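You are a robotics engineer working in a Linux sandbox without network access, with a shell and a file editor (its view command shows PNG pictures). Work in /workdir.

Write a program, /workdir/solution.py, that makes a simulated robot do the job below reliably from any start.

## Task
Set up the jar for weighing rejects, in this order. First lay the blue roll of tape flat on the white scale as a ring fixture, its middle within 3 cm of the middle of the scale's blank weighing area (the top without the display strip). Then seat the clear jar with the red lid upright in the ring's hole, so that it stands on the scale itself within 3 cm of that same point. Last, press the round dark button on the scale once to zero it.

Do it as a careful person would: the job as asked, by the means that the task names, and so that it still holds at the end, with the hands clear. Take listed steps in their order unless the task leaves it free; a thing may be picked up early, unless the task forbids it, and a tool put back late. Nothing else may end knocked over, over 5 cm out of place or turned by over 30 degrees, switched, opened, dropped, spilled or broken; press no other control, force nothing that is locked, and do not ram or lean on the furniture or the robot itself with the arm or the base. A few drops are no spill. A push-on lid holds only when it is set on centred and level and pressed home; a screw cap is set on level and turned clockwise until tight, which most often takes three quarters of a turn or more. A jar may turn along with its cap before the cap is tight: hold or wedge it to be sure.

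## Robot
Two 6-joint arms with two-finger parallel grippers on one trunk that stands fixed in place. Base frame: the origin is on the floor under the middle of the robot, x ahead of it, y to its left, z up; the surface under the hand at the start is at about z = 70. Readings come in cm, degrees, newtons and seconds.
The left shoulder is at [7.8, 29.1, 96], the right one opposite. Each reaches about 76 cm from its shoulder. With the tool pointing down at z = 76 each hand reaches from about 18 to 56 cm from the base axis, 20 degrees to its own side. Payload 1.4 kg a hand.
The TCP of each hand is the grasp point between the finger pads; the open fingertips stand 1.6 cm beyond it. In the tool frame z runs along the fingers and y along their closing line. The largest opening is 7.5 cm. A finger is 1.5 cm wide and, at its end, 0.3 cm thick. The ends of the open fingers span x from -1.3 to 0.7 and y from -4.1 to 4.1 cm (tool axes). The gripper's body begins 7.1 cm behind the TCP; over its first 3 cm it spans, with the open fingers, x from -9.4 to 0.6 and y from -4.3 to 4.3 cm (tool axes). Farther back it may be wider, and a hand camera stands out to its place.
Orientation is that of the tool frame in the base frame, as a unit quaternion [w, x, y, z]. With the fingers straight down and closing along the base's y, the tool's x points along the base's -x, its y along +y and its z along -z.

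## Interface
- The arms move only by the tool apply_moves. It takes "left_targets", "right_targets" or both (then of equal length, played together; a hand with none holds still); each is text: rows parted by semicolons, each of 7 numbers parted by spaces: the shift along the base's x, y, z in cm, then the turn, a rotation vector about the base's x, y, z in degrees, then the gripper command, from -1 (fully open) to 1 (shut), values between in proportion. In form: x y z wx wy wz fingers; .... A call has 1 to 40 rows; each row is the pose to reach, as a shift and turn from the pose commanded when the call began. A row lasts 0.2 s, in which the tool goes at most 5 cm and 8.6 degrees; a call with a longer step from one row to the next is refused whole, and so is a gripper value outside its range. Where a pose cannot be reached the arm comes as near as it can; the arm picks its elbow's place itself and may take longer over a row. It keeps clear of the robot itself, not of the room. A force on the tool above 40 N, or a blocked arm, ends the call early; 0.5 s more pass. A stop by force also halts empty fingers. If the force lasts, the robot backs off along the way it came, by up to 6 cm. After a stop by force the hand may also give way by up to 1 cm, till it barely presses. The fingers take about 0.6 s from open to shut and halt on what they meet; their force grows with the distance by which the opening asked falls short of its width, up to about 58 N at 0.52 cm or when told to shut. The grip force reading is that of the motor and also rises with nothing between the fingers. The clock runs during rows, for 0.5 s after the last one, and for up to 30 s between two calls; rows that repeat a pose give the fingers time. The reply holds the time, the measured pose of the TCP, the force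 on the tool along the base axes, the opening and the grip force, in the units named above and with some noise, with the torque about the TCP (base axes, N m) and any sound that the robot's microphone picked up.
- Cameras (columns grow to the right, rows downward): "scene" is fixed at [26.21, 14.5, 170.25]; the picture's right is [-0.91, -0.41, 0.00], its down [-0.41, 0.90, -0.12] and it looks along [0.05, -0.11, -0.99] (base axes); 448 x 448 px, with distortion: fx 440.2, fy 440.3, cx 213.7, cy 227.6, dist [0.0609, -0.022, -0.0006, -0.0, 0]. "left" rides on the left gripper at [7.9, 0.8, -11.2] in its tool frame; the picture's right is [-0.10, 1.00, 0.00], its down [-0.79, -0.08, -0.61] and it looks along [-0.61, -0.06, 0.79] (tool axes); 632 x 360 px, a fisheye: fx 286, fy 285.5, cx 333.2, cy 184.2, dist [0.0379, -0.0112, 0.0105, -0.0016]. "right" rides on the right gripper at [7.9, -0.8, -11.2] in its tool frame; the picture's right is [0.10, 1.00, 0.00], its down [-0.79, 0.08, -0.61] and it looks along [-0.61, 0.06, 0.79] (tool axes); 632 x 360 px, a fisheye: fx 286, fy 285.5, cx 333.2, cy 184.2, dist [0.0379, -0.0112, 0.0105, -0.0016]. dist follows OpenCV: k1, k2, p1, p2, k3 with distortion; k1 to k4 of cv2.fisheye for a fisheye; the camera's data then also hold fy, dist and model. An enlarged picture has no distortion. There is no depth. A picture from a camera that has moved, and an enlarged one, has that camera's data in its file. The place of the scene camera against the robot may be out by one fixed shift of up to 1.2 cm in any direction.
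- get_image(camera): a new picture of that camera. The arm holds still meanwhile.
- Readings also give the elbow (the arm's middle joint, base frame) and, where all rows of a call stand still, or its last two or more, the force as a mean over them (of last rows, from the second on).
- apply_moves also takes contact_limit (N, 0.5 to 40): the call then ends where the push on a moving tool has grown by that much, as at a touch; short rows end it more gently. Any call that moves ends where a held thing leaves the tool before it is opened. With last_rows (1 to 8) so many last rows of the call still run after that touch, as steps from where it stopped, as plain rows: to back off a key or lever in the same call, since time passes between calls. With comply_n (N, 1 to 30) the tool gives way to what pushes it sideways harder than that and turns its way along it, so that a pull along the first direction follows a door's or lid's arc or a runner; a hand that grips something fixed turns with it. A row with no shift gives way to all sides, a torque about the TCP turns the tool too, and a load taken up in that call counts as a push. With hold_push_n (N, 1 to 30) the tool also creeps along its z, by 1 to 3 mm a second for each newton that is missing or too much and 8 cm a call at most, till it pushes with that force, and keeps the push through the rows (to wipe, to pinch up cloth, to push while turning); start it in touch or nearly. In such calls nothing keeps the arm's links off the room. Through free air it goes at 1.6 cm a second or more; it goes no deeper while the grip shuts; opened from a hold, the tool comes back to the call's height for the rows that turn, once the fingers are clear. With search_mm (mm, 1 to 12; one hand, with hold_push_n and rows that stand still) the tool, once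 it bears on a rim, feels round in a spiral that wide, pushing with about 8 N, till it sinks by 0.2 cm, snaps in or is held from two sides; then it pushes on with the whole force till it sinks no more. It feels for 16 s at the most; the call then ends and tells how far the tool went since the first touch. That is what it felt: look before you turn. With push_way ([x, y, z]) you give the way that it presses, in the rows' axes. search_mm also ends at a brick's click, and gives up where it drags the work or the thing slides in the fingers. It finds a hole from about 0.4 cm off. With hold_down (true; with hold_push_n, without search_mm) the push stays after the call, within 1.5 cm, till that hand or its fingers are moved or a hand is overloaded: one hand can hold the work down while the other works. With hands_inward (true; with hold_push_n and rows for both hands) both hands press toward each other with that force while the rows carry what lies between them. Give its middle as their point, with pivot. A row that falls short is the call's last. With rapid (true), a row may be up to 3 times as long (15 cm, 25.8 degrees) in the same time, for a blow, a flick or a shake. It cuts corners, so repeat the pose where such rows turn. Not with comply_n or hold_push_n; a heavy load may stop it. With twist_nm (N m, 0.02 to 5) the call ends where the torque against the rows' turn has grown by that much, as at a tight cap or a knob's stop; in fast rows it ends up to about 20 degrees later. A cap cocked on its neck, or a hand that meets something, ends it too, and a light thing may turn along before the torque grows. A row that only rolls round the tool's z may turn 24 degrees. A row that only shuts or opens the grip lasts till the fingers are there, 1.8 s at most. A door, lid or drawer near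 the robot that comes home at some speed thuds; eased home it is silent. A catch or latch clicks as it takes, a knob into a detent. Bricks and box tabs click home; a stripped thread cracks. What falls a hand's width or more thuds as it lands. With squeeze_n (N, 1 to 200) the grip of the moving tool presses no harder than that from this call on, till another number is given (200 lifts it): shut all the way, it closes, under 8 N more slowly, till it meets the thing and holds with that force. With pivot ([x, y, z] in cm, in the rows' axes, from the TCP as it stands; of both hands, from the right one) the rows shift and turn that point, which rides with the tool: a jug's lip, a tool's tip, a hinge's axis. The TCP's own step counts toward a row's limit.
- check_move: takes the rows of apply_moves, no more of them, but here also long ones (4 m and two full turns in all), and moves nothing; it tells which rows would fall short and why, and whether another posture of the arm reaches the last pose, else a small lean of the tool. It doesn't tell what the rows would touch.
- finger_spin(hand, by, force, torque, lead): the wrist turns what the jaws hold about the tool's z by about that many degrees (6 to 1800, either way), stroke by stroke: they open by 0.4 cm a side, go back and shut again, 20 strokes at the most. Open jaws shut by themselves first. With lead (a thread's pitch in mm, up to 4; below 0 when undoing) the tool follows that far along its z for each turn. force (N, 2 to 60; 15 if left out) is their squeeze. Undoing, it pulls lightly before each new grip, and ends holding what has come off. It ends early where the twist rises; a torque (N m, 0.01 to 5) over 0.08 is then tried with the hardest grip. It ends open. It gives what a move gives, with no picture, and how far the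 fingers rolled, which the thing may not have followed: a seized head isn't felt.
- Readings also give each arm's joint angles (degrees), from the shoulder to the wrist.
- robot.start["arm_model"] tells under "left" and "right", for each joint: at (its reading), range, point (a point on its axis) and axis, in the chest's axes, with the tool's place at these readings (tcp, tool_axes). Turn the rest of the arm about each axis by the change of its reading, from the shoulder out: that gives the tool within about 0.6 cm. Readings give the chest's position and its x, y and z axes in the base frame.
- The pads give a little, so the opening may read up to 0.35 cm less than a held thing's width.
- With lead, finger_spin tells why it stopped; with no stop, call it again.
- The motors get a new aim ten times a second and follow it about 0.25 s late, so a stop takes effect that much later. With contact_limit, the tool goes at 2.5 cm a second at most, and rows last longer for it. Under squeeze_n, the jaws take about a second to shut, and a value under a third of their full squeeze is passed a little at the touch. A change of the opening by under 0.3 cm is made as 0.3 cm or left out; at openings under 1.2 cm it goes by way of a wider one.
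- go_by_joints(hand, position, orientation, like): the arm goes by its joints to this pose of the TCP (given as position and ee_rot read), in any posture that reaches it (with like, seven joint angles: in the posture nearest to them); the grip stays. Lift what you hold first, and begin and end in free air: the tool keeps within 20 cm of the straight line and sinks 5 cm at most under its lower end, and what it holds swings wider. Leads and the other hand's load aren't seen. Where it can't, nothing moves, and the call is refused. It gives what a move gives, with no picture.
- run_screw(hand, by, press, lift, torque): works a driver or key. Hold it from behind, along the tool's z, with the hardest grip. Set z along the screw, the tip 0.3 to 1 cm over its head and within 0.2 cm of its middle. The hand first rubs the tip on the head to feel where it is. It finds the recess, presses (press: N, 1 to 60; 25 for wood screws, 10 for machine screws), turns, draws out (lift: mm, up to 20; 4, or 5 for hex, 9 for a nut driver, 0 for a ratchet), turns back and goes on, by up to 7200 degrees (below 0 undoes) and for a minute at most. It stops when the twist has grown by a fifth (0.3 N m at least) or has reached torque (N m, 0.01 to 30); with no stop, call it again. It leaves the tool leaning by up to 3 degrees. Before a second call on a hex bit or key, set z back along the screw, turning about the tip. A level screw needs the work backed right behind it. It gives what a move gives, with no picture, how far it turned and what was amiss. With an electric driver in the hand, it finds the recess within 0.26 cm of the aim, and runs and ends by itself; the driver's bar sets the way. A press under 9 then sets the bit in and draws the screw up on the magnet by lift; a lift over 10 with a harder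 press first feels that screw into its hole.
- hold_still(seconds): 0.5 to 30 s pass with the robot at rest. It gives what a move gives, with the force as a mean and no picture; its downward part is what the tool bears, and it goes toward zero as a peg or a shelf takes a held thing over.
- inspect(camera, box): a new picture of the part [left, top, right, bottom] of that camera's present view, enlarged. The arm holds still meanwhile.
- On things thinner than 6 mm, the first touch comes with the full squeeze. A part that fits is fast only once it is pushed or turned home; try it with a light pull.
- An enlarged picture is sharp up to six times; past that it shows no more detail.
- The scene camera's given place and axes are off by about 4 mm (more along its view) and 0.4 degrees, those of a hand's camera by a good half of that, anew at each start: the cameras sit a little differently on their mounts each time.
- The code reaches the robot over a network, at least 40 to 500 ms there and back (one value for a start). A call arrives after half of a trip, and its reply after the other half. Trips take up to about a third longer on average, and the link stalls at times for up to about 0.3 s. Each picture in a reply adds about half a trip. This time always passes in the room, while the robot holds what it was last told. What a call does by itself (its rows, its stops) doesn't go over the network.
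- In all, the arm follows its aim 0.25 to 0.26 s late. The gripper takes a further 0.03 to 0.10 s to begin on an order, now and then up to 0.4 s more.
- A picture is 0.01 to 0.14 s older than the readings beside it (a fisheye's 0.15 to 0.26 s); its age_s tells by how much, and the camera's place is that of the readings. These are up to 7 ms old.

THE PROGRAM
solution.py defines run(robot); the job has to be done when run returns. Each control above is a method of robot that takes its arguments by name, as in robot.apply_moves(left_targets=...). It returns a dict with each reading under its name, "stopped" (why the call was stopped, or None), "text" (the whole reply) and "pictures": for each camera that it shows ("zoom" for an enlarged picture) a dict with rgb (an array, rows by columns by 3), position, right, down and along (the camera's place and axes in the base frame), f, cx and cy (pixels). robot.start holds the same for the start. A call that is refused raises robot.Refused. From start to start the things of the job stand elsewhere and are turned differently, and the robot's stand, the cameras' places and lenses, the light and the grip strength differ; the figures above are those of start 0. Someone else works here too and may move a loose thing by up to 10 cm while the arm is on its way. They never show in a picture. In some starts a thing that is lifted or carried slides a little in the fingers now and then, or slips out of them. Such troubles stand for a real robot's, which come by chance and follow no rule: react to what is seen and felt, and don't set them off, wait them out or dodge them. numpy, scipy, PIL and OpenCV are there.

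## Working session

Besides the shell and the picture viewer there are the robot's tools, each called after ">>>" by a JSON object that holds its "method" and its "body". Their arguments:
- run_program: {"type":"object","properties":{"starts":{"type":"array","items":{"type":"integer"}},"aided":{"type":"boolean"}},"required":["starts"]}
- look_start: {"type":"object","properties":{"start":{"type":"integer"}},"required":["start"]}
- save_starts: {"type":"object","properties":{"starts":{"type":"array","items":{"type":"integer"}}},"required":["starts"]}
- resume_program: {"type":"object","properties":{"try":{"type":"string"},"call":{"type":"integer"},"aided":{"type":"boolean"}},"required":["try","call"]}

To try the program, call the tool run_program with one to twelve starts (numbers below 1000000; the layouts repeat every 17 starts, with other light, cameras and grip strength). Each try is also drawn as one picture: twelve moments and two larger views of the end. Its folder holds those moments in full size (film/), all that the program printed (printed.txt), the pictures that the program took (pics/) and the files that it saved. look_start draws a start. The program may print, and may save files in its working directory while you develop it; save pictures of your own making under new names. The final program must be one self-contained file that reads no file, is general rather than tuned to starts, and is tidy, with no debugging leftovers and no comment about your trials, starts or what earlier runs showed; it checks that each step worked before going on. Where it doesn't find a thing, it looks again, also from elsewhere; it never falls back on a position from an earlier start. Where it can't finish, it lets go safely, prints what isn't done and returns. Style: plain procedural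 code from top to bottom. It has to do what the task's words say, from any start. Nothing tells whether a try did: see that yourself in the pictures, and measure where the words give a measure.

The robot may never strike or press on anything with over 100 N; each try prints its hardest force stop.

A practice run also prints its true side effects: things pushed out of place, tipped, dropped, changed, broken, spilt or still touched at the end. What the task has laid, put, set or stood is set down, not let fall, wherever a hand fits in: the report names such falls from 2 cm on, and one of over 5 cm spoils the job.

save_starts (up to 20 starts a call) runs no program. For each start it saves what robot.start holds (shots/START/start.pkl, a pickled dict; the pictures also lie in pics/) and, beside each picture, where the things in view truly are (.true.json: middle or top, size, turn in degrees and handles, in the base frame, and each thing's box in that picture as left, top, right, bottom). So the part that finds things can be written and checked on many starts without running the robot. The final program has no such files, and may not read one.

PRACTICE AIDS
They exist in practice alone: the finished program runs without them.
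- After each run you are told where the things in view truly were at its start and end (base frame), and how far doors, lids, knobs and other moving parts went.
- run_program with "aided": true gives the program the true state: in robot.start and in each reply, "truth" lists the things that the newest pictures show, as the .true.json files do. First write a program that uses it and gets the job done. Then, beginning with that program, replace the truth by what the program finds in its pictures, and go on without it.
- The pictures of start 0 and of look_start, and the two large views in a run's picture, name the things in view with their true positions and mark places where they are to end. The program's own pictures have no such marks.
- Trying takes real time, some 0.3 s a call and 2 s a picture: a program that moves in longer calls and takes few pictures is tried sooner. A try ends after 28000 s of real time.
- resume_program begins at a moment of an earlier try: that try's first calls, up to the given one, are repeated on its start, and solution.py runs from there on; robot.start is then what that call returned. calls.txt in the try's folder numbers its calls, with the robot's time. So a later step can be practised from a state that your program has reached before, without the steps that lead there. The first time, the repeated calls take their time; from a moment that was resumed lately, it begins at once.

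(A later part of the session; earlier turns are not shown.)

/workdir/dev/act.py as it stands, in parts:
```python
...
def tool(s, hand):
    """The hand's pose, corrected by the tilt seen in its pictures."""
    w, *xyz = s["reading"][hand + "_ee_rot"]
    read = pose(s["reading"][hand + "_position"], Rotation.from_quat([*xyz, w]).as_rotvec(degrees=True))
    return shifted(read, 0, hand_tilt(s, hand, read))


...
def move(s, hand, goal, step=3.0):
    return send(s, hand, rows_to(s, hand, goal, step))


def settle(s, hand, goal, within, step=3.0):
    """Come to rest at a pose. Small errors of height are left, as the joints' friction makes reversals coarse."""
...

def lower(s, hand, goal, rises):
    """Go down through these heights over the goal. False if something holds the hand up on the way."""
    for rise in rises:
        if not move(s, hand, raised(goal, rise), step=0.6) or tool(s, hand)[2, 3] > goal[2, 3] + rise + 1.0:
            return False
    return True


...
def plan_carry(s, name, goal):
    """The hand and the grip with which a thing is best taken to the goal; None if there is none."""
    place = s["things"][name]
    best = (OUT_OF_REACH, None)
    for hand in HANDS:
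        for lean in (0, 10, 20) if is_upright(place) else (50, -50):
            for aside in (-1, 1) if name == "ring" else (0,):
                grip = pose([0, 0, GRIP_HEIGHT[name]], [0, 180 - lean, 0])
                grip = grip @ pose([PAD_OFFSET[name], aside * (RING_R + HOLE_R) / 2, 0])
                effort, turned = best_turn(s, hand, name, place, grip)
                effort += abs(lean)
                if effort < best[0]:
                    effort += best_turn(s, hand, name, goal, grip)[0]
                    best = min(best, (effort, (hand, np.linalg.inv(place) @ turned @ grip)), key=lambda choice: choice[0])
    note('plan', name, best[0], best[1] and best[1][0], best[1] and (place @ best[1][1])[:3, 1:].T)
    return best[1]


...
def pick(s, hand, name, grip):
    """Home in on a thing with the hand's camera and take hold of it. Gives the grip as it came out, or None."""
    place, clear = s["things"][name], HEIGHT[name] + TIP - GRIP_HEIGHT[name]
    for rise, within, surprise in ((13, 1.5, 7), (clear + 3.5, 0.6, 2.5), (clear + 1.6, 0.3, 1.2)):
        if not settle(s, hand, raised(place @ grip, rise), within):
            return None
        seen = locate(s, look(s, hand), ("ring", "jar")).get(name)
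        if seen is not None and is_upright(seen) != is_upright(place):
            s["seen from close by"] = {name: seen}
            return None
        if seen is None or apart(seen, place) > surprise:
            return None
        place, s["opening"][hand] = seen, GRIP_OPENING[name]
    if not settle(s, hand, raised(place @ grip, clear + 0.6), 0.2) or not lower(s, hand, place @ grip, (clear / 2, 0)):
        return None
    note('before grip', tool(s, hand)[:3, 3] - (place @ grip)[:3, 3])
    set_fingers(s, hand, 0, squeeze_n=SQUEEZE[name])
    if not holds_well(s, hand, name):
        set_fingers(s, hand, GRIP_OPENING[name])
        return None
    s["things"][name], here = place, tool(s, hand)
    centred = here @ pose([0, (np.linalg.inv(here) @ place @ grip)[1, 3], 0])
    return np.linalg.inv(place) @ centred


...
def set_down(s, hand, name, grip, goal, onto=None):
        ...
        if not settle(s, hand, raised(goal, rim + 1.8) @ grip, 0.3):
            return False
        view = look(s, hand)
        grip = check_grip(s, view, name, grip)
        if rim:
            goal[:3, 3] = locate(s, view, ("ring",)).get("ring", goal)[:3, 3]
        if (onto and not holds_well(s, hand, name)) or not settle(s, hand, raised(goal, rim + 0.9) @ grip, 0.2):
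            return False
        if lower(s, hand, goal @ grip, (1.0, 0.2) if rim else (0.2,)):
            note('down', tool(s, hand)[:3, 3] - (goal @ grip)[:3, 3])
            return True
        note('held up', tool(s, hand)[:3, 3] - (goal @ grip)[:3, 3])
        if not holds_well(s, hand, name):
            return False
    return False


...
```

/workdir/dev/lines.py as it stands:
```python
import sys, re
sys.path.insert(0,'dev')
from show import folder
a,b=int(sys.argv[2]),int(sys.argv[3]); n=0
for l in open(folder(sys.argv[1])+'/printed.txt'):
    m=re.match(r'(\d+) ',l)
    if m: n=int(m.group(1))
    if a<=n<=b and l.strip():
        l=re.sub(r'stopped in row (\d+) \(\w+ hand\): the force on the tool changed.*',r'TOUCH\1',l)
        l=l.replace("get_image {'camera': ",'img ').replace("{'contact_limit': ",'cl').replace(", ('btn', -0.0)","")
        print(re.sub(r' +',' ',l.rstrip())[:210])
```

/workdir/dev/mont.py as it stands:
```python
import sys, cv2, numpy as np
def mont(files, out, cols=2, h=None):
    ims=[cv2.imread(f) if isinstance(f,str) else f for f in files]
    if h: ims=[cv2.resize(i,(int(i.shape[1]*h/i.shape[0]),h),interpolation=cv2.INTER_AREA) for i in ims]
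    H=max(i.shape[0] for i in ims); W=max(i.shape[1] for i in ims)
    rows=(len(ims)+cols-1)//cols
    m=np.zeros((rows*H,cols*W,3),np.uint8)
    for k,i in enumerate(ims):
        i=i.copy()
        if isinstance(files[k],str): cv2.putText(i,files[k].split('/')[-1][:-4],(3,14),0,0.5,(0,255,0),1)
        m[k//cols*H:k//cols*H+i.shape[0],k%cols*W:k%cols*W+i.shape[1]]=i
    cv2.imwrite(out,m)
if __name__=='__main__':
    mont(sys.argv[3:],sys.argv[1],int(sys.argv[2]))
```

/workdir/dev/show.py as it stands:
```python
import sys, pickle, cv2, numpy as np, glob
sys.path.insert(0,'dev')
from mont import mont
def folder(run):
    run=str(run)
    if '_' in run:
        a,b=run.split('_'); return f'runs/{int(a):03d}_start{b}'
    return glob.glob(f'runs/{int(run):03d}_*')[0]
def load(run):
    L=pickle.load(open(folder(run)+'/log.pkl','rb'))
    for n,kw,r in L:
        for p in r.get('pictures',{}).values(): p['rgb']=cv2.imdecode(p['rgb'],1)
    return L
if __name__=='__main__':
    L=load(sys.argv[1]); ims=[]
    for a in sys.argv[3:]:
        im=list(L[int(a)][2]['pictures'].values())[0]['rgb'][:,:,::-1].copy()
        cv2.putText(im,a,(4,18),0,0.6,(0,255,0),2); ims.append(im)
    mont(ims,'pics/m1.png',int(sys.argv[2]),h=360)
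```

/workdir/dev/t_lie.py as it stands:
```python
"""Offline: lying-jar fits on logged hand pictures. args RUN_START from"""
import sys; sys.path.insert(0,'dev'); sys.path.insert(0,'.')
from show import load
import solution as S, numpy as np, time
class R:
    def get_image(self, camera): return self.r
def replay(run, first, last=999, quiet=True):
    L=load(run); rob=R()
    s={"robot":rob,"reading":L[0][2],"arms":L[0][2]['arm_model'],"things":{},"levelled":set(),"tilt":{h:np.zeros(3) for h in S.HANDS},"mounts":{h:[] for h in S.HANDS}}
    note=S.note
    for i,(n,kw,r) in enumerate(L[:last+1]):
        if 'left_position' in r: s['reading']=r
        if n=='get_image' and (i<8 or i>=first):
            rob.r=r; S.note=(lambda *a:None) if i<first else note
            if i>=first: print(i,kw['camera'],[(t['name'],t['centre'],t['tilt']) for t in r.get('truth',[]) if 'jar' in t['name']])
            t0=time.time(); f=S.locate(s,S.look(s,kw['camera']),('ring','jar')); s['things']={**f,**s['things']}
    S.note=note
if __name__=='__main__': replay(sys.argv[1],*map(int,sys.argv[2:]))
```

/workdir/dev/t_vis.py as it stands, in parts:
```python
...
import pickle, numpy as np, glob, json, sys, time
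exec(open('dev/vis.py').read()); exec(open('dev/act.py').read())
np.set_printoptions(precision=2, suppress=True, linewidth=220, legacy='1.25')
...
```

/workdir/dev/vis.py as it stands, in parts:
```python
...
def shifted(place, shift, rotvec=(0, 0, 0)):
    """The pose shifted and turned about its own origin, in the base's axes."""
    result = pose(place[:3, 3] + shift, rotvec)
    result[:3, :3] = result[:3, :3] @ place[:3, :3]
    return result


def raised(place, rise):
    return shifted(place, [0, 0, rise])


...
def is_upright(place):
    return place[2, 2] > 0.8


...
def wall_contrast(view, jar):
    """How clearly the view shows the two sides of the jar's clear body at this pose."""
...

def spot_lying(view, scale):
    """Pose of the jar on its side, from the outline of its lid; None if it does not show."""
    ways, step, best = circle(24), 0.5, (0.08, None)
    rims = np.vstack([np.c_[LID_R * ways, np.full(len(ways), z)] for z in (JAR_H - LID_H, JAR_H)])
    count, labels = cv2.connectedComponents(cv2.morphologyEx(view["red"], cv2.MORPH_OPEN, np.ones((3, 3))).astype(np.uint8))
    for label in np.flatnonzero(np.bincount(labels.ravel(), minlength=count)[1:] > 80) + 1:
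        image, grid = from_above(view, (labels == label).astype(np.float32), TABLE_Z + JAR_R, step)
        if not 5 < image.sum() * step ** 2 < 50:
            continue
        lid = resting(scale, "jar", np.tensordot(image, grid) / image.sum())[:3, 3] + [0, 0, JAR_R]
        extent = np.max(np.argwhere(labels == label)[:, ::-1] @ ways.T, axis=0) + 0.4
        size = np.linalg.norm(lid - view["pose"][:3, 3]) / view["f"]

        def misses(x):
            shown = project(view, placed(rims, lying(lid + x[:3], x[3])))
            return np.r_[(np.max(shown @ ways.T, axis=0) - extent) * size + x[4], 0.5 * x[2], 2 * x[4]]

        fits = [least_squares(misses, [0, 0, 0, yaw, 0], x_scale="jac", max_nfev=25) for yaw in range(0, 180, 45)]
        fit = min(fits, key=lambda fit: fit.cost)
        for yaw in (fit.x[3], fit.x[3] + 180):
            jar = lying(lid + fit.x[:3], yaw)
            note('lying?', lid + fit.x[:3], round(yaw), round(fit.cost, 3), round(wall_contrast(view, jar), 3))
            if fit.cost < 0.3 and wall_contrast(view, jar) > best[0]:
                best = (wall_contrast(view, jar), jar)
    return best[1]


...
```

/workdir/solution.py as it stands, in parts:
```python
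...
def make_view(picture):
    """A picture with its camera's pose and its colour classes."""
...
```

```bash
cd /workdir; python dev/lines.py 12_30 0 9 | cut -c1-180; grep -c plan runs/012_start30/printed.txt; cat dev/t_lying.py | head -5
```

```text
1 img 'scene'} [('tape', [41.7, 7.0, 73.0], 0), (' jar', [33.7, 43.5, 73.2], 90)]
 * weak jar [30.7 44.6 70. ] [32.56 44.15 69.98] 0.06
 * scene {'scale': (([41.22, 7.21, 69.98]), 0.1, 0.91), 'ring': (([42.88, 7.25, 71.78]), 0, 0.83)}
2 img 'left'} [('tape', [41.7, 7.0, 73.0], 0), (' jar', [33.7, 43.5, 73.2], 90)]
 * lying? [30.48 45.34 73. ] 150 0.122 0.264
 * lying? [30.48 45.34 73. ] 330 0.122 0.002
 * left [2.74 2.62 0. ] {'scale': (([39.8 , 6.57, 69.72]), -0.7, 0.84), 'ring': (([41.54, 6.55, 71.52]), 0, 0.81), 'jar': (([37.69, 41.12, 73. ]), 90, 0)}
3 img 'right'} [('tape', [41.7, 7.0, 73.0], 0), (' jar', [33.7, 43.5, 73.2], 90)]
 * right [-2.42 -1.24 0. ] {'scale': (([42.39, 6.44, 69.8 ]), -3.3, 0.82), 'ring': (([44.09, 6.47, 71.6 ]), 0, 0.98)}
 * plan jar 91.80549177047891 left [[ 0.5 0.86 0. ]
 [ 0.55 -0.32 -0.77]
 [33.18 43.76 72.81]]
4 t70.8 l 10 by [ 1.89 11.51 -9.53 -8.12 -39.28 -28.88 -1. ] -> [33.11 43.54 86.13] F [0.3, -0.8, 1.5] op 7.51 0.1
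5 img 'left'} [('tape', [41.7, 7.0, 73.0], 0), (' jar', [33.7, 43.5, 73.2], 90)]
 * left [2.74 2.62 0. ] {}
6 t74.1 l 10 by [ -2.11 -11.54 8.87 7.83 40.83 28.3 -1. ] -> [30.83 32.1 94.69] F [-2.7, 0.4, -0.6] op 7.51 0.2
7 img 'scene'} [('tape', [41.7, 7.0, 73.0], 0), (' jar', [33.7, 43.5, 73.2], 90)]
 * weak jar [30.7 44.6 70. ] [32.55 44.17 69.98] 0.06
 * scene {'scale': (([41.22, 7.21, 69.98]), 0.1, 0.93), 'ring': (([42.88, 7.25, 71.78]), 0, 0.8)}
8 img 'left'} [('tape', [41.7, 7.0, 73.0], 0), (' jar', [33.7, 43.5, 73.2], 90)]
 * lying? [30.54 45.39 72.97] 152 0.137 0.301
 * lying? [30.54 45.39 72.97] 332 0.137 0.008
 * left [2.69 2.53 0. ] {'scale': (([39.86, 6.6 , 69.68]), -0.5, 0.81), 'ring': (([41.61, 6.61, 71.48]), 0, 0.83), 'jar': (([37.89, 41.43, 72.97]), 90, 0)}
9 img 'right'} [('tape', [41.7, 7.0, 73.0], 0), (' jar', [33.7, 43.5, 73.2], 90)]
 * right [-2.43 -1.26 0. ] {'scale': (([42.39, 6.44, 69.8 ]), -3.2, 0.82), 'ring': (([44.08, 6.46, 71.6 ]), 0, 0.97)}
 * plan jar 92.56305943768807 left [[ 0.47 0.88 0. ]
 [ 0.57 -0.3 -0.77]
 [33.29 43.91 72.78]]
10
import pickle, numpy as np, time
exec(open('dev/v1/vis.py').read()); exec(open('dev/v1/act.py').read())
st=pickle.load(open('shots/0/start.pkl','rb'))
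s={"reading":st,"arms":st["arm_model"],"tilt":{h:np.zeros(2) for h in HANDS}}
def c(hand,p,R): return max(strain(s,hand,p+[0,0,r],R) for r in (0,8))
```

```bash
cd /workdir; python - <<'E'
import sys; sys.path.insert(0,'dev'); sys.path.insert(0,'.')
from show import load
import solution as S, numpy as np, cv2
L=load('12_30'); v=S.make_view(L[5][2]['pictures']['left'])
im=v['rgb'][:,:,::-1].copy(); m=im.copy(); m[v['red']>0]=(0,255,0)
cv2.imwrite('pics/m1.png',np.hstack([im,m]))
E
```

```text
(no output)
```

View /workdir/pics/m1.png

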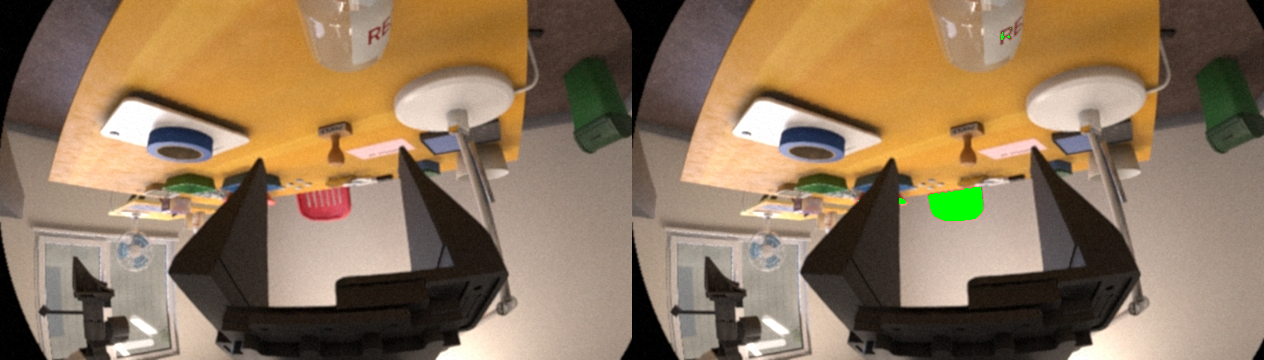

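```bash
cd /workdir; python - <<'E'
p='dev/act.py'; t=open(p).read()
t=t.replace('''def lower(s, hand, goal, rises):
    """Go down through these heights over the goal. False if something holds the hand up on the way."""
    for rise in rises:
        if not move(s, hand, raised(goal, rise), step=0.6) or tool(s, hand)[2, 3] > goal[2, 3] + rise + 1.0:
            return False
    return True''','''def lower(s, hand, stops):
    """Go slowly down through these poses. False if something holds the hand up on the way."""
    return all(move(s, hand, stop, step=0.6) and tool(s, hand)[2, 3] < stop[2, 3] + 1.0 for stop in stops)''')
t=t.replace('''    for rise, within, surprise in ((13, 1.5, 7), (clear + 3.5, 0.6, 2.5), (clear + 1.6, 0.3, 1.2)):
        if not settle(s, hand, raised(place @ grip, rise), within):''','''    back = np.array([0, 0, 1]) if is_upright(place) else -(place @ grip)[:3, 2]
    for rise, within, surprise in ((clear + 9, 1.5, 7), (clear + 3.5, 0.6, 2.5), (clear + 1.6, 0.3, 1.2)):
        if not settle(s, hand, shifted(place @ grip, rise * back), within):''')
t=t.replace('''    if not settle(s, hand, raised(place @ grip, clear + 0.6), 0.2) or not lower(s, hand, place @ grip, (clear / 2, 0)):
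''','''    hover, *stops = (shifted(place @ grip, rise * back) for rise in (clear + 0.6, clear / 2, 0))
    if not settle(s, hand, hover, 0.2) or not lower(s, hand, stops):
''')
t=t.replace('lower(s, hand, goal @ grip, (1.0, 0.2) if rim else (0.2,))','lower(s, hand, [raised(goal, rise) @ grip for rise in ((1.0, 0.2) if rim else (0.2,))])')
t=t.replace('(clear + 9, 1.5, 7)','(14, 1.5, 7)')
t=t.replace("best[1] and (place @ best[1][1])[:3, 1:].T)","*(place @ best[1][1])[:3, 1:].T if best[1] else ())")
open(p,'w').write(t)
E
cat dev/vis.py dev/act.py dev/wrap.py > solution.py
```

```text
(no output)
```

>>> {"method": "resume_program", "body": {"try": "runs/010_start30", "call": 48, "aided": true}}

```text
start 30: the program ran to its end; ended at 189 s after 93 calls; force stops 0; side effects: pick jar tipped; pick jar was dropped, not set down; picture: runs/013_start30/film.png
truly, at the start (base frame, cm): masking tape middle [45.8, -17.5, 71.2], turned 90.0 degrees; kitchen scale pan top [41.8, 7.0, 71.8], turned -90.0 degrees; reject jar middle [39.1, 40.5, 74.4], turned 157.0 degrees; kitchen scale tare button middle [31.4, 1.5, 71.9], slid to -0.0 (shut 0.0, open 0.2); jar lid middle [39.1, 40.5, 78.4], turned 157.0 degrees; kitchen scale middle [40.0, 7.0, 70.9], turned -90.0 degrees; rubber stamp middle [58.0, 27.0, 73.4], turned -95.0 degrees; desk lamp middle [62.5, 36.6, 92.8], turned 20.0 degrees; white parts tray middle [60.5, -45.0, 71.5], turned 93.0 degrees; green parts tray middle [61.5, -26.0, 71.7], turned 84.0 degrees
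truly, at the end (base frame, cm): masking tape middle [41.7, 7.0, 73.0], turned 58.0 degrees; kitchen scale pan top [41.8, 7.0, 71.8], turned -90.0 degrees; reject jar middle [33.7, 43.5, 73.2], turned 85.0 degrees; kitchen scale tare button middle [31.4, 1.5, 71.9], slid to -0.0 (shut 0.0, open 0.2); jar lid middle [30.2, 45.4, 73.2], turned 85.0 degrees; desk lamp middle [62.5, 36.6, 92.8], turned 20.0 degrees; rubber stamp middle [58.0, 27.0, 73.4], turned -95.0 degrees; kitchen scale middle [40.0, 7.0, 70.9], turned -90.0 degrees; green parts tray middle [61.5, -26.0, 71.7], turned 84.0 degrees; white parts tray middle [60.5, -45.0, 71.5], turned 93.0 degrees
truly, parts that move: kitchen scale tare button slides from 0 (shut) to 2 (open) mm: -0 at the start, -0 to -0 on the way, -0 at the end; desk lamp switch slides from 0 (shut) to 2 (open) mm: -0 at the start, -0 to -0 on the way, -0 at the end
```

```bash
cd /workdir; python dev/summ.py 13; python dev/lines.py 13_30 4 26 | sed "s/('tape', [^)]*), //" | cut -c1-180
```

```text
013_start30 94 calls 187s 0.1@73.0 37.4@73.2 d37.4 Not done: the ring is not laid on the scale; the scale is not zeroed. 
4 t71.1 l 10 by [ -5.84 16.14 -11.83 -7.16 -39.21 -29.64 -1. ] -> [25.26 48.04 83.59] F [-0.4, -5.3, 1.2] op 7.51 0.0
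5 img 'left'} [(' jar', [33.7, 43.5, 73.2], 90)]
 * weak jar [25.3 50. 70. ] [25.52 48.91 69.27] 0.21
 * lying? [30.89 47.09 73.43] 154 0.049 0.175
 * lying? [30.89 47.09 73.43] 334 0.049 0.014
 * lying? [43.77 58.69 73.46] 86 1.6 0.026
 * lying? [43.77 58.69 73.46] 266 1.6 0.018
 * lying? [66.54 59.59 70.83] 64 3.359 0.032
 * lying? [66.54 59.59 70.83] 244 3.359 0.005
 * left [2.75 2.64 0. ] {'jar': (([38.41, 43.47, 73.43]), 90, 0)}
6 t73.1 l 3 by [ 3.36 0.72 -3.31 -0.61 -0.2 5.32 -1. ] -> [28.91 49.19 80.72] F [-0.9, 1.3, 1.8] op 7.51 0.1
7 img 'left'} [(' jar', [33.7, 43.5, 73.2], 90)]
 * weak jar [25. 50.6 70. ] [26.19 51.26 69.38] 0.1
 * lying? [45.69 58.19 72.56] 83 1.57 0.029
 * lying? [45.69 58.19 72.56] 263 1.57 0.013
 * left [2.75 2.64 0. ] {}
8 t75.3 l 4 by [ 0. 0. 5.28 0. 0. 0. -1. ] -> [28.6 48.72 85.28] F [0.9, -0.5, -2.5] op 7.51 0.0
9 t78.1 l 10 by [ 2.4 -16.72 9.72 6. 41.3 23.8 -1. ] -> [31.06 32.15 95.1 ] F [-3.5, 0.6, -1.3] op 7.51 0.1
10 img 'scene'} [(' jar', [33.7, 43.5, 73.2], 90)]
 * weak jar [30.7 44.6 70. ] [32.53 44.11 69.98] 0.06
 * scene {'scale': (([41.22, 7.21, 69.98]), 0.1, 0.93), 'ring': (([42.88, 7.25, 71.78]), 0, 0.86)}
11 img 'left'} [(' jar', [33.7, 43.5, 73.2], 90)]
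 * lying? [30.48 45.41 72.96] -28 0.166 0.006
 * lying? [30.48 45.41 72.96] 152 0.166 0.28
 * left [2.72 2.58 0. ] {'scale': (([39.83, 6.63, 69.64]), -0.6, 0.84), 'ring': (([41.58, 6.63, 71.44]), 0, 0.8), 'jar': (([37.87, 41.53, 72.96]), 90, 0)}
12 img 'right'} [(' jar', [33.7, 43.5, 73.2], 90)]
 * right [-2.45 -1.25 0. ] {'scale': (([42.39, 6.44, 69.78]), -3.2, 0.82), 'ring': (([44.09, 6.46, 71.58]), 0, 0.98)}
 * plan jar 93.07649935797586 left [0.47 0.89 0. ] [ 0.57 -0.3 -0.77] [33.24 43.96 72.76]
13 t83.1 l 10 by [ -5.78 16. -11.61 -6.18 -40.37 -25.46 -1. ] -> [25.01 47.99 83.54] F [-0.9, -3.2, 0.2] op 7.51 0.0
14 img 'left'} [(' jar', [33.7, 43.5, 73.2], 90)]
 * weak jar [25.3 49.7 70. ] [25.19 48.66 69.43] 0.16
 * lying? [30.97 47.05 73.42] 153 0.044 0.197
 * lying? [30.97 47.05 73.42] 333 0.044 0.03
 * lying? [50.84 58.86 71.79] 81 1.847 0.014
 * lying? [50.84 58.86 71.79] 261 1.847 0.008
 * left [2.72 2.58 0. ] {'jar': (([38.4 , 43.24, 73.42]), 90, 0)}
15 t85.1 l 3 by [ 3.5 0.39 -3.27 -0.35 -1.13 0.22 -1. ] -> [28.48 48.54 80.5 ] F [-2.3, -4.0, 1.3] op 7.51 0.0
16 img 'left'} [(' jar', [33.7, 43.5, 73.2], 90)]
 * weak jar [24.7 50.3 70. ] [24.4 49.25 69.52] 0.08
 * left [2.72 2.58 0. ] {}
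17 t87.3 l 4 by [ 0. 0. 5.5 0. 0. 0. -1. ] -> [28.59 48.47 85.46] F [-0.1, -0.3, -2.8] op 7.51 0.0
18 t90.0 l 10 by [ 2.41 -16.47 9.54 6.13 41.18 25.25 -1. ] -> [31.18 32.11 95.41] F [-2.4, -0.8, -0.8] op 7.51 0.1
19 img 'scene'} [(' jar', [33.7, 43.5, 73.2], 90)]
 * weak jar [30.7 44.6 70. ] [28.7 45.1 69.98] 0.04
 * scene {'scale': (([41.22, 7.21, 69.98]), 0.1, 0.94), 'ring': (([42.88, 7.25, 71.78]), 0, 0.86)}
20 img 'left'} [(' jar', [33.7, 43.5, 73.2], 90)]
 * weak jar [28.6 44. 70. ] [27.44 44.35 69.68] 0.03
 * lying? [30.5 45.38 72.98] 153 0.133 0.283
 * lying? [30.5 45.38 72.98] 333 0.133 0.01
 * left [2.69 2.65 0. ] {'scale': (([39.84, 6.61, 69.67]), -0.6, 0.84), 'ring': (([41.59, 6.6 , 71.47]), 0, 0.79), 'jar': (([37.93, 41.57, 72.98]), 90, 0)}
21 img 'right'} [(' jar', [33.7, 43.5, 73.2], 90)]
 * right [-2.45 -1.25 0. ] {'scale': (([42.38, 6.44, 69.78]), -3.2, 0.82), 'ring': (([44.08, 6.46, 71.58]), 0, 0.97)}
 * plan jar 93.62937918335581 left [0.46 0.89 0. ] [ 0.57 -0.29 -0.77] [33.28 43.96 72.79]
22 t95.0 l 9 by [ -5.91 15.95 -11.9 -5.72 -39.88 -25.11 -1. ] -> [25.12 47.75 83.48] F [-0.9, -1.4, 0.7] op 7.51 0.0
23 img 'left'} [(' jar', [33.7, 43.5, 73.2], 90)]
 * weak jar [25.3 49.7 70. ] [26.12 50.14 69.3 ] 0.2
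 * lying? [31.02 47.01 73.44] -24 0.044 0.026
 * lying? [31.02 47.01 73.44] 156 0.044 0.172
 * left [2.69 2.65 0. ] {'jar': (([38.63, 43.57, 73.44]), 90, 0)}
24 t96.9 l 3 by [ 3.48 0.67 -3.19 -1.16 -0.78 2.53 -1. ] -> [28.49 48.64 80.53] F [-0.5, -1.1, 0.9] op 7.51 0.0
25 img 'left'} [(' jar', [33.7, 43.5, 73.2], 90)]
 * weak jar [24.7 50. 70. ] [24.41 49.04 69.5 ] 0.07
 * lying? [ 78.33 -27.78 71.46] 114 2.186 0.026
 * lying? [ 78.33 -27.78 71.46] 294 2.186 0.003
 * left [2.69 2.65 0. ] {}
26 t99.2 l 4 by [ 0. 0. 5.47 0. 0. 0. -1. ] -> [28.59 48.45 85.46] F [-1.0, -1.2, -2.4] op 7.51 0.1
```

```bash
cd /workdir; sed -i 's/if not 5 < image.sum() \* step \*\* 2 < 50:/if not 5 < image.sum() * step ** 2 < 120:/' dev/vis.py; cat dev/vis.py dev/act.py dev/wrap.py > solution.py; python dev/t_lie.py 13_30 5 7 | cut -c1-150; python - <<'E'
import sys; sys.path.insert(0,'dev'); sys.path.insert(0,'.')
from show import load
import solution as S, numpy as np, cv2
L=load('13_30'); rows=[]
for i in (5,7):
    v=S.make_view(L[i][2]['pictures']['left'])
    im=v['rgb'][:,:,::-1].copy(); m=im.copy(); m[v['red']>0]=(0,255,0); rows.append(np.hstack([im,m]))
cv2.imwrite('pics/m1.png',np.vstack(rows))
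E
```

```text
5 left [('reject jar', [33.7, 43.5, 73.2], 90), ('jar lid', [30.2, 45.4, 73.2], 90)]
   * weak jar [25.3 50.  70. ] [25.52 48.91 69.27] 0.21
   * lying? [30.89 47.09 73.43] 154 0.049 0.175
   * lying? [30.89 47.09 73.43] 334 0.049 0.014
   * lying? [43.77 58.69 73.46] 86 1.6 0.026
   * lying? [43.77 58.69 73.46] 266 1.6 0.018
   * lying? [66.54 59.59 70.83] 64 3.359 0.032
   * lying? [66.54 59.59 70.83] 244 3.359 0.005
   * left [2.75 2.64 0.  ] {'jar': (([38.41, 43.47, 73.43]), 90, 0)}
7 left [('reject jar', [33.7, 43.5, 73.2], 90), ('jar lid', [30.2, 45.4, 73.2], 90)]
   * weak jar [25.  50.6 70. ] [26.19 51.26 69.38] 0.1
   * lying? [30.81 46.72 73.56] -28 0.056 0.031
   * lying? [30.81 46.72 73.56] 152 0.056 0.13
   * lying? [45.69 58.19 72.56] 83 1.57 0.029
   * lying? [45.69 58.19 72.56] 263 1.57 0.013
   * left [2.75 2.64 0.  ] {'jar': (([38.15, 42.75, 73.56]), 90, 0)}
```

View /workdir/pics/m1.png

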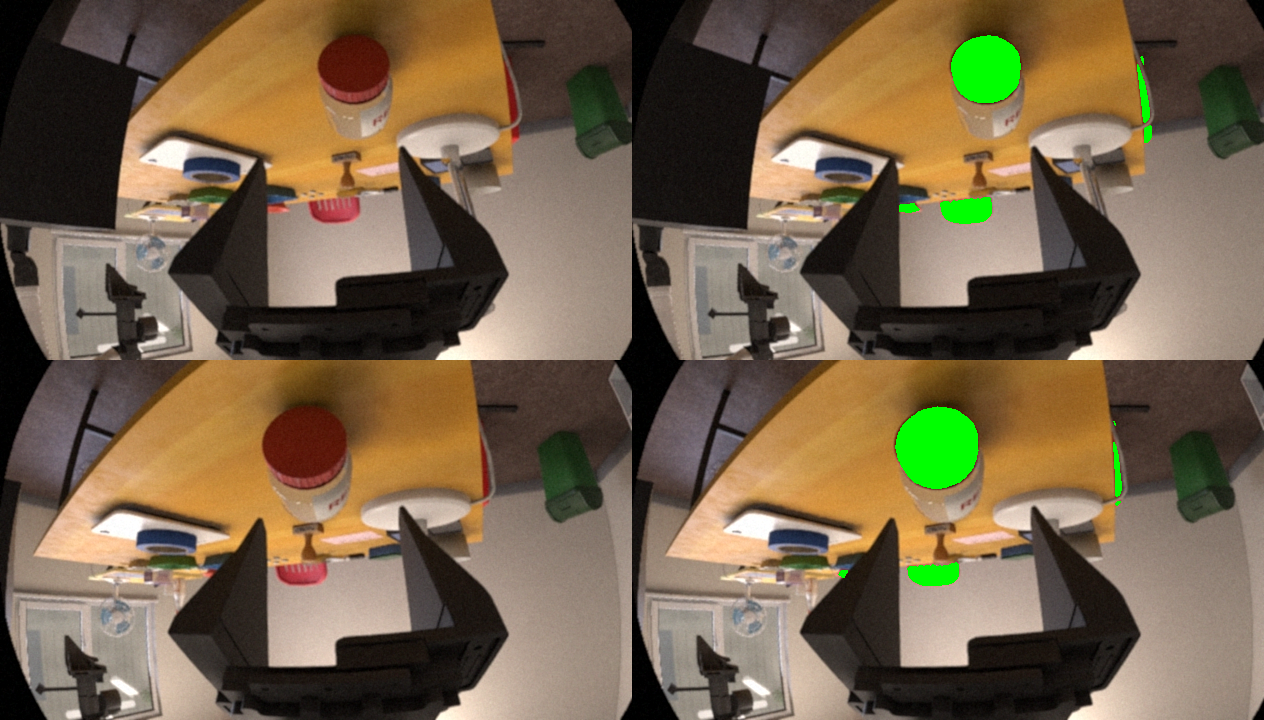

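```bash
cd /workdir; python - <<'E'
p='dev/vis.py'; t=open(p).read()
t=t.replace('''def spot_lying(view, scale):
    """Pose of the jar on its side, from the outline of its lid; None if it does not show."""''','''def spot_lying(view, scale, known):
    """Pose of the jar on its side, from the outline of its lid; None if it does not show.

    Its body lies on that side of the lid where its walls show, or where its known pose has it.
    """''')
t=t.replace('''            if fit.cost < 0.3 and wall_contrast(view, jar) > best[0]:
                best = (wall_contrast(view, jar), jar)''','''            score = wall_contrast(view, jar) + (0 if known is None else 0.1 * jar[:3, 2] @ known[:3, 2])
            if fit.cost < 0.3 and score > best[0]:
                best = (score, jar)''')
open(p,'w').write(t)
p='dev/act.py'; t=open(p).read()
t=t.replace('spot_lying(view, scale)','spot_lying(view, scale, s["things"].get("jar"))')
open(p,'w').write(t)
E
cat dev/vis.py dev/act.py dev/wrap.py > solution.py
```

```text
(no output)
```

>>> {"method": "resume_program", "body": {"try": "runs/010_start30", "call": 48, "aided": true}}

```text
start 30: the program ran to its end; ended at 305 s after 172 calls; force stops 0; side effects: none; picture: runs/014_start30/film.png
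truly, at the start (base frame, cm): masking tape middle [45.8, -17.5, 71.2], turned 90.0 degrees; kitchen scale pan top [41.8, 7.0, 71.8], turned -90.0 degrees; reject jar middle [39.1, 40.5, 74.4], turned 157.0 degrees; kitchen scale tare button middle [31.4, 1.5, 71.9], slid to -0.0 (shut 0.0, open 0.2); jar lid middle [39.1, 40.5, 78.4], turned 157.0 degrees; kitchen scale middle [40.0, 7.0, 70.9], turned -90.0 degrees; rubber stamp middle [58.0, 27.0, 73.4], turned -95.0 degrees; desk lamp middle [62.5, 36.6, 92.8], turned 20.0 degrees; white parts tray middle [60.5, -45.0, 71.5], turned 93.0 degrees; green parts tray middle [61.5, -26.0, 71.7], turned 84.0 degrees
truly, at the end (base frame, cm): masking tape middle [42.0, 7.2, 73.0], turned 50.0 degrees; kitchen scale pan top [41.8, 7.0, 71.8], turned -90.0 degrees; reject jar middle [41.8, 7.4, 76.2], turned 72.0 degrees; kitchen scale tare button middle [31.4, 1.5, 71.9], slid to -0.0 (shut 0.0, open 0.2); jar lid middle [41.8, 7.4, 80.2], turned 72.0 degrees; desk lamp middle [62.5, 36.6, 92.8], turned 20.0 degrees; rubber stamp middle [58.0, 27.0, 73.4], turned -95.0 degrees; kitchen scale middle [40.0, 7.0, 70.9], turned -90.0 degrees; green parts tray middle [61.5, -26.0, 71.7], turned 84.0 degrees; white parts tray middle [60.5, -45.0, 71.5], turned 93.0 degrees
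truly, parts that move: kitchen scale tare button slides from 0 (shut) to 2 (open) mm: -0 at the start, -0 to 2 on the way, -0 at the end; desk lamp switch slides from 0 (shut) to 2 (open) mm: -0 at the start, -0 to -0 on the way, -0 at the end
```

```bash
cd /workdir; python dev/summ.py 14; python dev/lines.py 14_30 4 32 | sed "s/('tape', [^)]*), //" | grep -v 'lying?\|weak\|scene\|right' | cut -c1-150
```

```text
014_start30 173 calls 300s 0.3@73.0 0.4@76.2 d0.3 Done. 13 held  jar tilt 90 | 53 let tape [ 0.   0.  -0.8] tilt 0 | 72 MOVED tape [-0.9 -6.4  0. ] tilt 0 | 82 let  jar [ 0.   0.  -0.9] tilt 1 | 83 MOVED  jar [-0.1 -0.1 -0.7] tilt 1 | 85 let  jar [ 0.   0.  -0.6] tilt 1 | 134 held  jar tilt 5 | 160 click
4 t71.1 l 10 by [ -5.86 16.11 -11.82 -7.14 -39.19 -29.53 -1. ] -> [25.28 47.95 83.62] F [-0.5, -2.3, 1.4] op 7.51 0.0
5 img 'left'} [(' jar', [33.7, 43.5, 73.2], 90)]
 * left [2.73 2.62 0. ] {'jar': (([38.4 , 43.35, 73.43]), 90, 0)}
6 t73.2 l 3 by [ 3.36 0.75 -3.33 -0.68 -0.15 4.5 -1. ] -> [28.76 49.06 80.56] F [-1.6, -0.4, 1.4] op 7.51 0.1
7 img 'left'} [(' jar', [33.7, 43.5, 73.2], 90)]
 * left [2.73 2.62 0. ] {'jar': (([38.16, 42.7 , 73.56]), 90, 0)}
8 t75.2 l 2 by [ 0.78 -1.45 -1.61 -0.11 0.71 -2.24 -1. ] -> [29.62 47.65 79.16] F [-0.2, -0.3, 1.1] op 7.51 0.0
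9 img 'left'} [(' jar', [33.7, 43.5, 73.2], 90)]
 * left [2.73 2.62 0. ] {'jar': (([38.28, 42.8 , 73.65]), 90, 0)}
10 t77.1 l 2 by [ 0.54 -0.37 -0.88 -0.07 0.24 1.09 -1. ] -> [30.1 47.25 78.19] F [-0.5, 1.2, 2.0] op 7.51 0.1
11 t79.3 l 7 by [ 1.97 -1.1 -2.55 -0.46 0.26 0.14 -1. ] -> [32.11 46.11 75.58] F [-1.4, 0.6, 2.2] op 7.51 0.0
12 t81.3 l 6 by [ 1.53 -0.89 -2.12 0.12 0.12 0.32 -1. ] -> [33.43 45.06 73.27] F [-0.8, -0.1, 1.8] op 7.51 0.1
 * before grip [-0.21 -0.16 -0.19]
13 t83.9 l 4 by [0. 0. 0. 0. 0. 0. 1.] {'squeeze_n': 12} -> [33.42 45.13 73.23] F [-0.4, -1.8, 1.1] op 6.29 14.7
14 img 'left'} [(' jar', [33.8, 43.7, 73.2], 90)]
 * held jar 5.386067140124263
15 t86.5 l 6 by [0. 0. 7.16 0. 0. 0. 1. ] -> [33.17 44.82 79.89] F [0.3, -0.6, -2.3] op 6.29 15.3
16 t90.6 l 17 by [ 4.29 -3.34 0. 64.21 64.61 -23.66 1. ] -> [37.8 41.74 80.27] F [-4.4, 1.3, 1.5] op 6.29 15.1
17 t92.0 l 3 by [-0.34 -0.26 -3.08 1.03 0.82 0.78 1. ] -> [37.34 41.47 77.46] F [-3.3, 0.9, 1.6] op 6.29 15.1
18 img 'left'} [(' jar', [38.6, 40.5, 78.0], 1)]
 * held jar 5.386067140124263
19 t93.6 l 2 by [ 0.12 0.01 -1.17 0.13 -0.56 -0.22 1. ] -> [37.45 41.45 76.25] F [-2.4, 1.1, 1.0] op 6.29 15.8
20 t95.0 l 3 by [ 0.01 0.03 -0.66 -0.14 -0.29 -0.17 1. ] -> [37.42 41.45 75.56] F [-2.8, 1.0, 2.7] op 6.29 15.1
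 * down [-0.04 -0.03 0.17]
21 t96.2 l 2 by [ 0. 0. -0.6 0. 0. 0. 1. ] -> [37.58 41.46 74.88] F [-0.1, 0.3, 0.6] op 6.29 15.3
22 t97.5 l 2 by [ 0. 0. -0.6 0. 0. 0. 1. ] -> [37.53 41.45 74.51] F [-1.3, 1.0, 2.0] op 6.29 14.9
23 t98.7 l 2 by [ 0. 0. -0.6 0. 0. 0. 1. ] -> [37.43 41.5 73.91] F [-3.8, 0.4, 1.3] op 6.29 14.8
24 t99.8 l 2 by [ 0. 0. -0.6 0. 0. 0. 1. ] -> [37.46 41.47 73.86] F [-4.6, 0.6, 4.3] op 6.29 14.9
25 t101.7 l 4 by [ 0. 0. 0. 0. 0. 0. -1.] -> [37.71 41.48 73.67] F [-1.5, 1.1, 3.8] op 7.47 0.0
26 t103.1 l 3 by [ 0. 0. 2. 0. 0. 0. -1.] -> [37.33 41.51 74.38] F [2.6, -0.4, -2.8] op 7.47 0.1
27 t105.3 l 7 by [ 0. 0. 11.62 0. 0. 0. -1. ] -> [37.31 41.52 85.88] F [0.3, -0.2, -1.3] op 7.47 0.1
28 t108.9 l 14 by [ -6.31 -9.52 9.12 -30.45 -43.46 55.47 -1. ] -> [31.29 31.9 95.66] F [3.7, -0.3, 1.5] op 7.47 0.0
30 img 'left'} [(' jar', [38.8, 40.6, 74.4], 0)]
 * left [2.86 2.69 0. ] {'scale': (([39.99, 6.74, 69.69]), -0.2, 0.83), 'ring': (([41.74, 6.74, 71.49]), 0, 0.83), 'jar': (([38.96, 40.57, 69.69]), 0,
 * plan ring 2.3073049064790325 left [0.5 0.87 0. ] [ 0. -0. -1.] [44.7 11.62 73.88]
32 t114.0 l 10 by [ 13.41 -20.28 -7.78 -1.45 -0.49 -29.9 -1. ] -> [44.9 11.92 88.36] F [-6.4, 2.9, -1.5] op 7.47 0.1
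```

```bash
cd /workdir; python dev/lines.py 14_30 58 104 | grep -v 'lying?\|weak\|scene\|right' | sed "s/'scale': (([^)]*)[^)]*), //; s/F \[[^]]*\]//" | cut -c1-140
```

```text
58 img 'left'} [('tape', [42.2, 7.1, 73.0], 0), (' jar', [38.8, 40.6, 74.4], 0)]
 * left [2.78 2.64 0. ] {'ring': (([42.17, 6.77, 71.57]), 0, 0.89), 'jar': (([38.99, 40.5 , 69.77]), 0, 0.72)}
 * plan jar 0.9763502169567033 left [-0.26 0.97 0. ] [ 0. 0. -1.] [38.7 40.42 74.77]
60 t150.0 l 6 by [ 7.35 8.57 -7.1 0.07 1.04 14.98 -1. ] -> [38.09 40.25 89.01]  op 7.51 0.1
61 img 'left'} [('tape', [42.2, 7.1, 73.0], 0), (' jar', [38.8, 40.6, 74.4], 0)]
 * left [2.58 3.11 0. ] {'ring': (([42.13, 7.35, 71.62]), 0, 0.85), 'jar': (([38.9 , 41.15, 69.82]), 0, 0.9)}
62 t152.1 l 3 by [ 0.52 0.83 -4.99 0.63 -0.26 0.42 -1. ] -> [39.09 41.06 84.22]  op 7.51 0.0
63 img 'left'} [('tape', [42.2, 7.1, 73.0], 0), (' jar', [38.8, 40.6, 74.4], 0)]
 * left [2.24 3.36 0. ] {'ring': (([42.17, 7.36, 71.79]), 0, 0.44), 'jar': (([38.86, 41.26, 69.99]), 0, 0.92)}
64 t153.9 l 2 by [-0.52 0.12 -1.93 0.52 0.12 -0.04 -1. ] -> [38.65 41.14 82.32]  op 7.51 0.0
65 img 'left'} [('tape', [42.2, 7.1, 73.0], 0), (' jar', [38.8, 40.6, 74.4], 0)]
 * left [2.39 3.89 0. ] {'ring': (([42.19, 7.29, 71.7 ]), 0, 0.39), 'jar': (([38.88, 41.26, 69.9 ]), 0, 1.0)}
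66 t155.8 l 2 by [-0.06 0.04 -1.11 -0.02 -0.4 -0.06 -1. ] -> [38.52 41.15 81.09]  op 7.51 0.0
67 t158.0 l 7 by [ 0.07 0.03 -3.33 -0.07 -0.06 -0.06 -1. ] -> [38.73 41.37 77.77]  op 7.51 0.1
68 t160.0 l 6 by [-0.14 -0.19 -2.87 -0.21 0.15 -0.07 -1. ] -> [38.57 41.24 74.84]  op 7.51 0.0
 * before grip [-0.02 0.06 -0.06]
69 t162.4 l 4 by [0. 0. 0. 0. 0. 0. 1.] {'squeeze_n': 12} -> [38.39 41.22 74.63]  op 6.14 8.8
70 img 'left'} [('tape', [42.2, 7.1, 73.0], 0), (' jar', [38.8, 40.6, 74.4], 0)]
 * held jar 4.675485093109841
71 t164.4 l 4 by [0. 0. 3.04 0. 0. 0. 1. ] -> [37.91 41.04 76.96]  op 6.14 8.6
72 t170.1 l 24 by [ 5.06 -33.46 4.26 -0.54 -0.9 -44.99 1. ] -> [43.32 7.8 82.09]  op 5.44 7.0
73 img 'left'} [('tape', [41.3, 0.7, 73.0], 0), (' jar', [44.3, 8.2, 78.5], 0)]
 * left [3.01 3.73 0. ] {'ring': (([40.7 , -0.02, 71.76]), 0, 0.56)}
74 t172.5 l 5 by [-3.04 -7.58 4.67 0.04 2.7 -0.59 1. ] -> [40.43 0.3 86.66]  op 5.44 6.7
75 img 'left'} [('tape', [41.3, 0.7, 73.0], 0), (' jar', [41.4, 0.8, 82.9], 1)]
 * left [3.08 3.85 0. ] {'ring': (([40.47, -0.07, 71.88]), 0, 0.52)}
76 img 'left'} [('tape', [41.3, 0.7, 73.0], 0), (' jar', [41.4, 0.8, 82.9], 1)]
77 t174.8 l 2 by [0. 0. 1.3 0. 0. 0. 1. ] -> [40.44 0.28 87.89]  op 5.44 7.8
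78 t181.4 l 29 by [-2.03 40.85 -4.26 0.75 -1.07 45.74 1. ] -> [38.26 41.02 83.55]  op 5.44 7.1
79 t182.6 l 2 by [ 0.15 0.12 -1.05 -0.05 -0.44 -0.24 1. ] -> [38.6 41.21 82.91]  op 5.44 7.0
80 img 'left'} [('tape', [41.3, 0.7, 73.0], 0), (' jar', [39.0, 40.6, 79.3], 1)]
81 t184.3 l 2 by [-0.19 -0.07 -1.31 -0.16 0.35 -0.26 1. ] -> [38.42 41.18 81.48]  op 5.44 7.1
82 t186.0 l 2 by [-0.01 -0.04 -0.58 -0. -0.09 0.11 1. ] -> [38.4 41.09 80.86]  op 5.29 14.4
 * down [-0.01 -0.04 0.16]
83 t187.3 l 2 by [ 0. 0. -0.6 0. 0. 0. 1. ] -> [38.31 41.07 80.17]  op 5.29 14.5
84 t188.5 l 2 by [ 0. 0. -0.6 0. 0. 0. 1. ] -> [38.45 41.11 79.6 ]  op 5.29 14.6
85 t189.8 l 2 by [ 0. 0. -0.6 0. 0. 0. 1. ] -> [38.43 41.19 79.05]  op 5.29 15.0
86 t191.0 l 2 by [ 0. 0. -0.6 0. 0. 0. 1. ] -> [38.36 41.17 78.5 ]  op 5.29 13.9
87 t192.2 l 2 by [ 0. 0. -0.6 0. 0. 0. 1. ] -> [38.4 41.16 78.32]  op 5.29 14.8
88 t194.0 l 4 by [ 0. 0. 0. 0. 0. 0. -1.] -> [38.37 41.15 78.03]  op 7.47 0.0
89 t195.4 l 3 by [ 0. 0. 2. 0. 0. 0. -1.] -> [37.61 40.86 78.86]  op 7.47 0.0
90 t197.2 l 5 by [ 0. 0. 7.14 0. 0. 0. -1. ] -> [38.05 40.93 86.13]  op 7.47 0.1
91 t199.0 l 5 by [ -7.05 -8.93 8.87 0.55 -1.89 -14.89 -1. ] -> [31.31 32.02 95.53]  op 7.47 0.0
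93 img 'left'} [('tape', [41.3, 0.7, 73.0], 0), (' jar', [38.7, 40.5, 74.4], 0)]
 * left [2.6 2.99 0. ] {'ring': (([40.95, 0.17, 71.52]), 0, 0.57), 'jar': (([38.79, 40.32, 69.72]), 0, 0.81)}
 * plan ring 1.8683326642242832 left [0.5 0.87 0. ] [ 0. -0. -1.] [44.34 5.25 73.86]
95 t204.2 l 12 by [ 13.03 -26.77 -7.67 0.84 2.18 -30.16 -1. ] -> [44.13 5.26 88.13]  op 7.47 0.0
96 img 'left'} [('tape', [41.3, 0.7, 73.0], 0), (' jar', [38.7, 40.5, 74.4], 0)]
 * left [3.29 3.13 0. ] {'ring': (([40.73, 0.09, 71.85]), 0, 0.91)}
97 t207.1 l 4 by [-1.57 -0.8 -8.68 -0.24 0.55 -0.09 -0.23] -> [42.89 4.61 79.62]  op 4.77 0.1
98 img 'left'} [('tape', [41.3, 0.7, 73.0], 0), (' jar', [38.7, 40.5, 74.4], 0)]
 * left [3.7 3.07 0. ] {'ring': (([40.8 , -0.03, 71.76]), 0, 0.72)}
99 t208.9 l 2 by [-0.26 -0.27 -2.16 -0.39 0.56 0.13 -0.23] -> [42.57 4.47 77.64]  op 4.77 0.1
100 img 'left'} [('tape', [41.3, 0.7, 73.0], 0), (' jar', [38.7, 40.5, 74.4], 0)]
 * left [3.87 3.12 0. ] {'ring': (([40.8 , -0.08, 71.74]), 0, 0.62)}
101 t210.7 l 2 by [ 0.06 -0.17 -1.2 -0.68 0.19 0.26 -0.23] -> [42.6 4.18 76.13]  op 4.77 0.2
102 t212.3 l 4 by [ 0.03 0.12 -1.29 0.04 -0.25 -0.16 -0.23] -> [42.8 4.18 75.27]  op 4.77 0.1
103 t213.9 l 4 by [-0.17 0.12 -1.43 0.3 0.26 -0.33 -0.23] -> [42.33 4.36 73.58]  op 4.77 0.1
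 * before grip [-0.3 0.06 -0.26]
104 t216.7 l 4 by [0. 0. 0. 0. 0. 0. 1.] {'squeeze_n': 30} -> [42.41 4.31 73.49]  op 1.92 27.4
```

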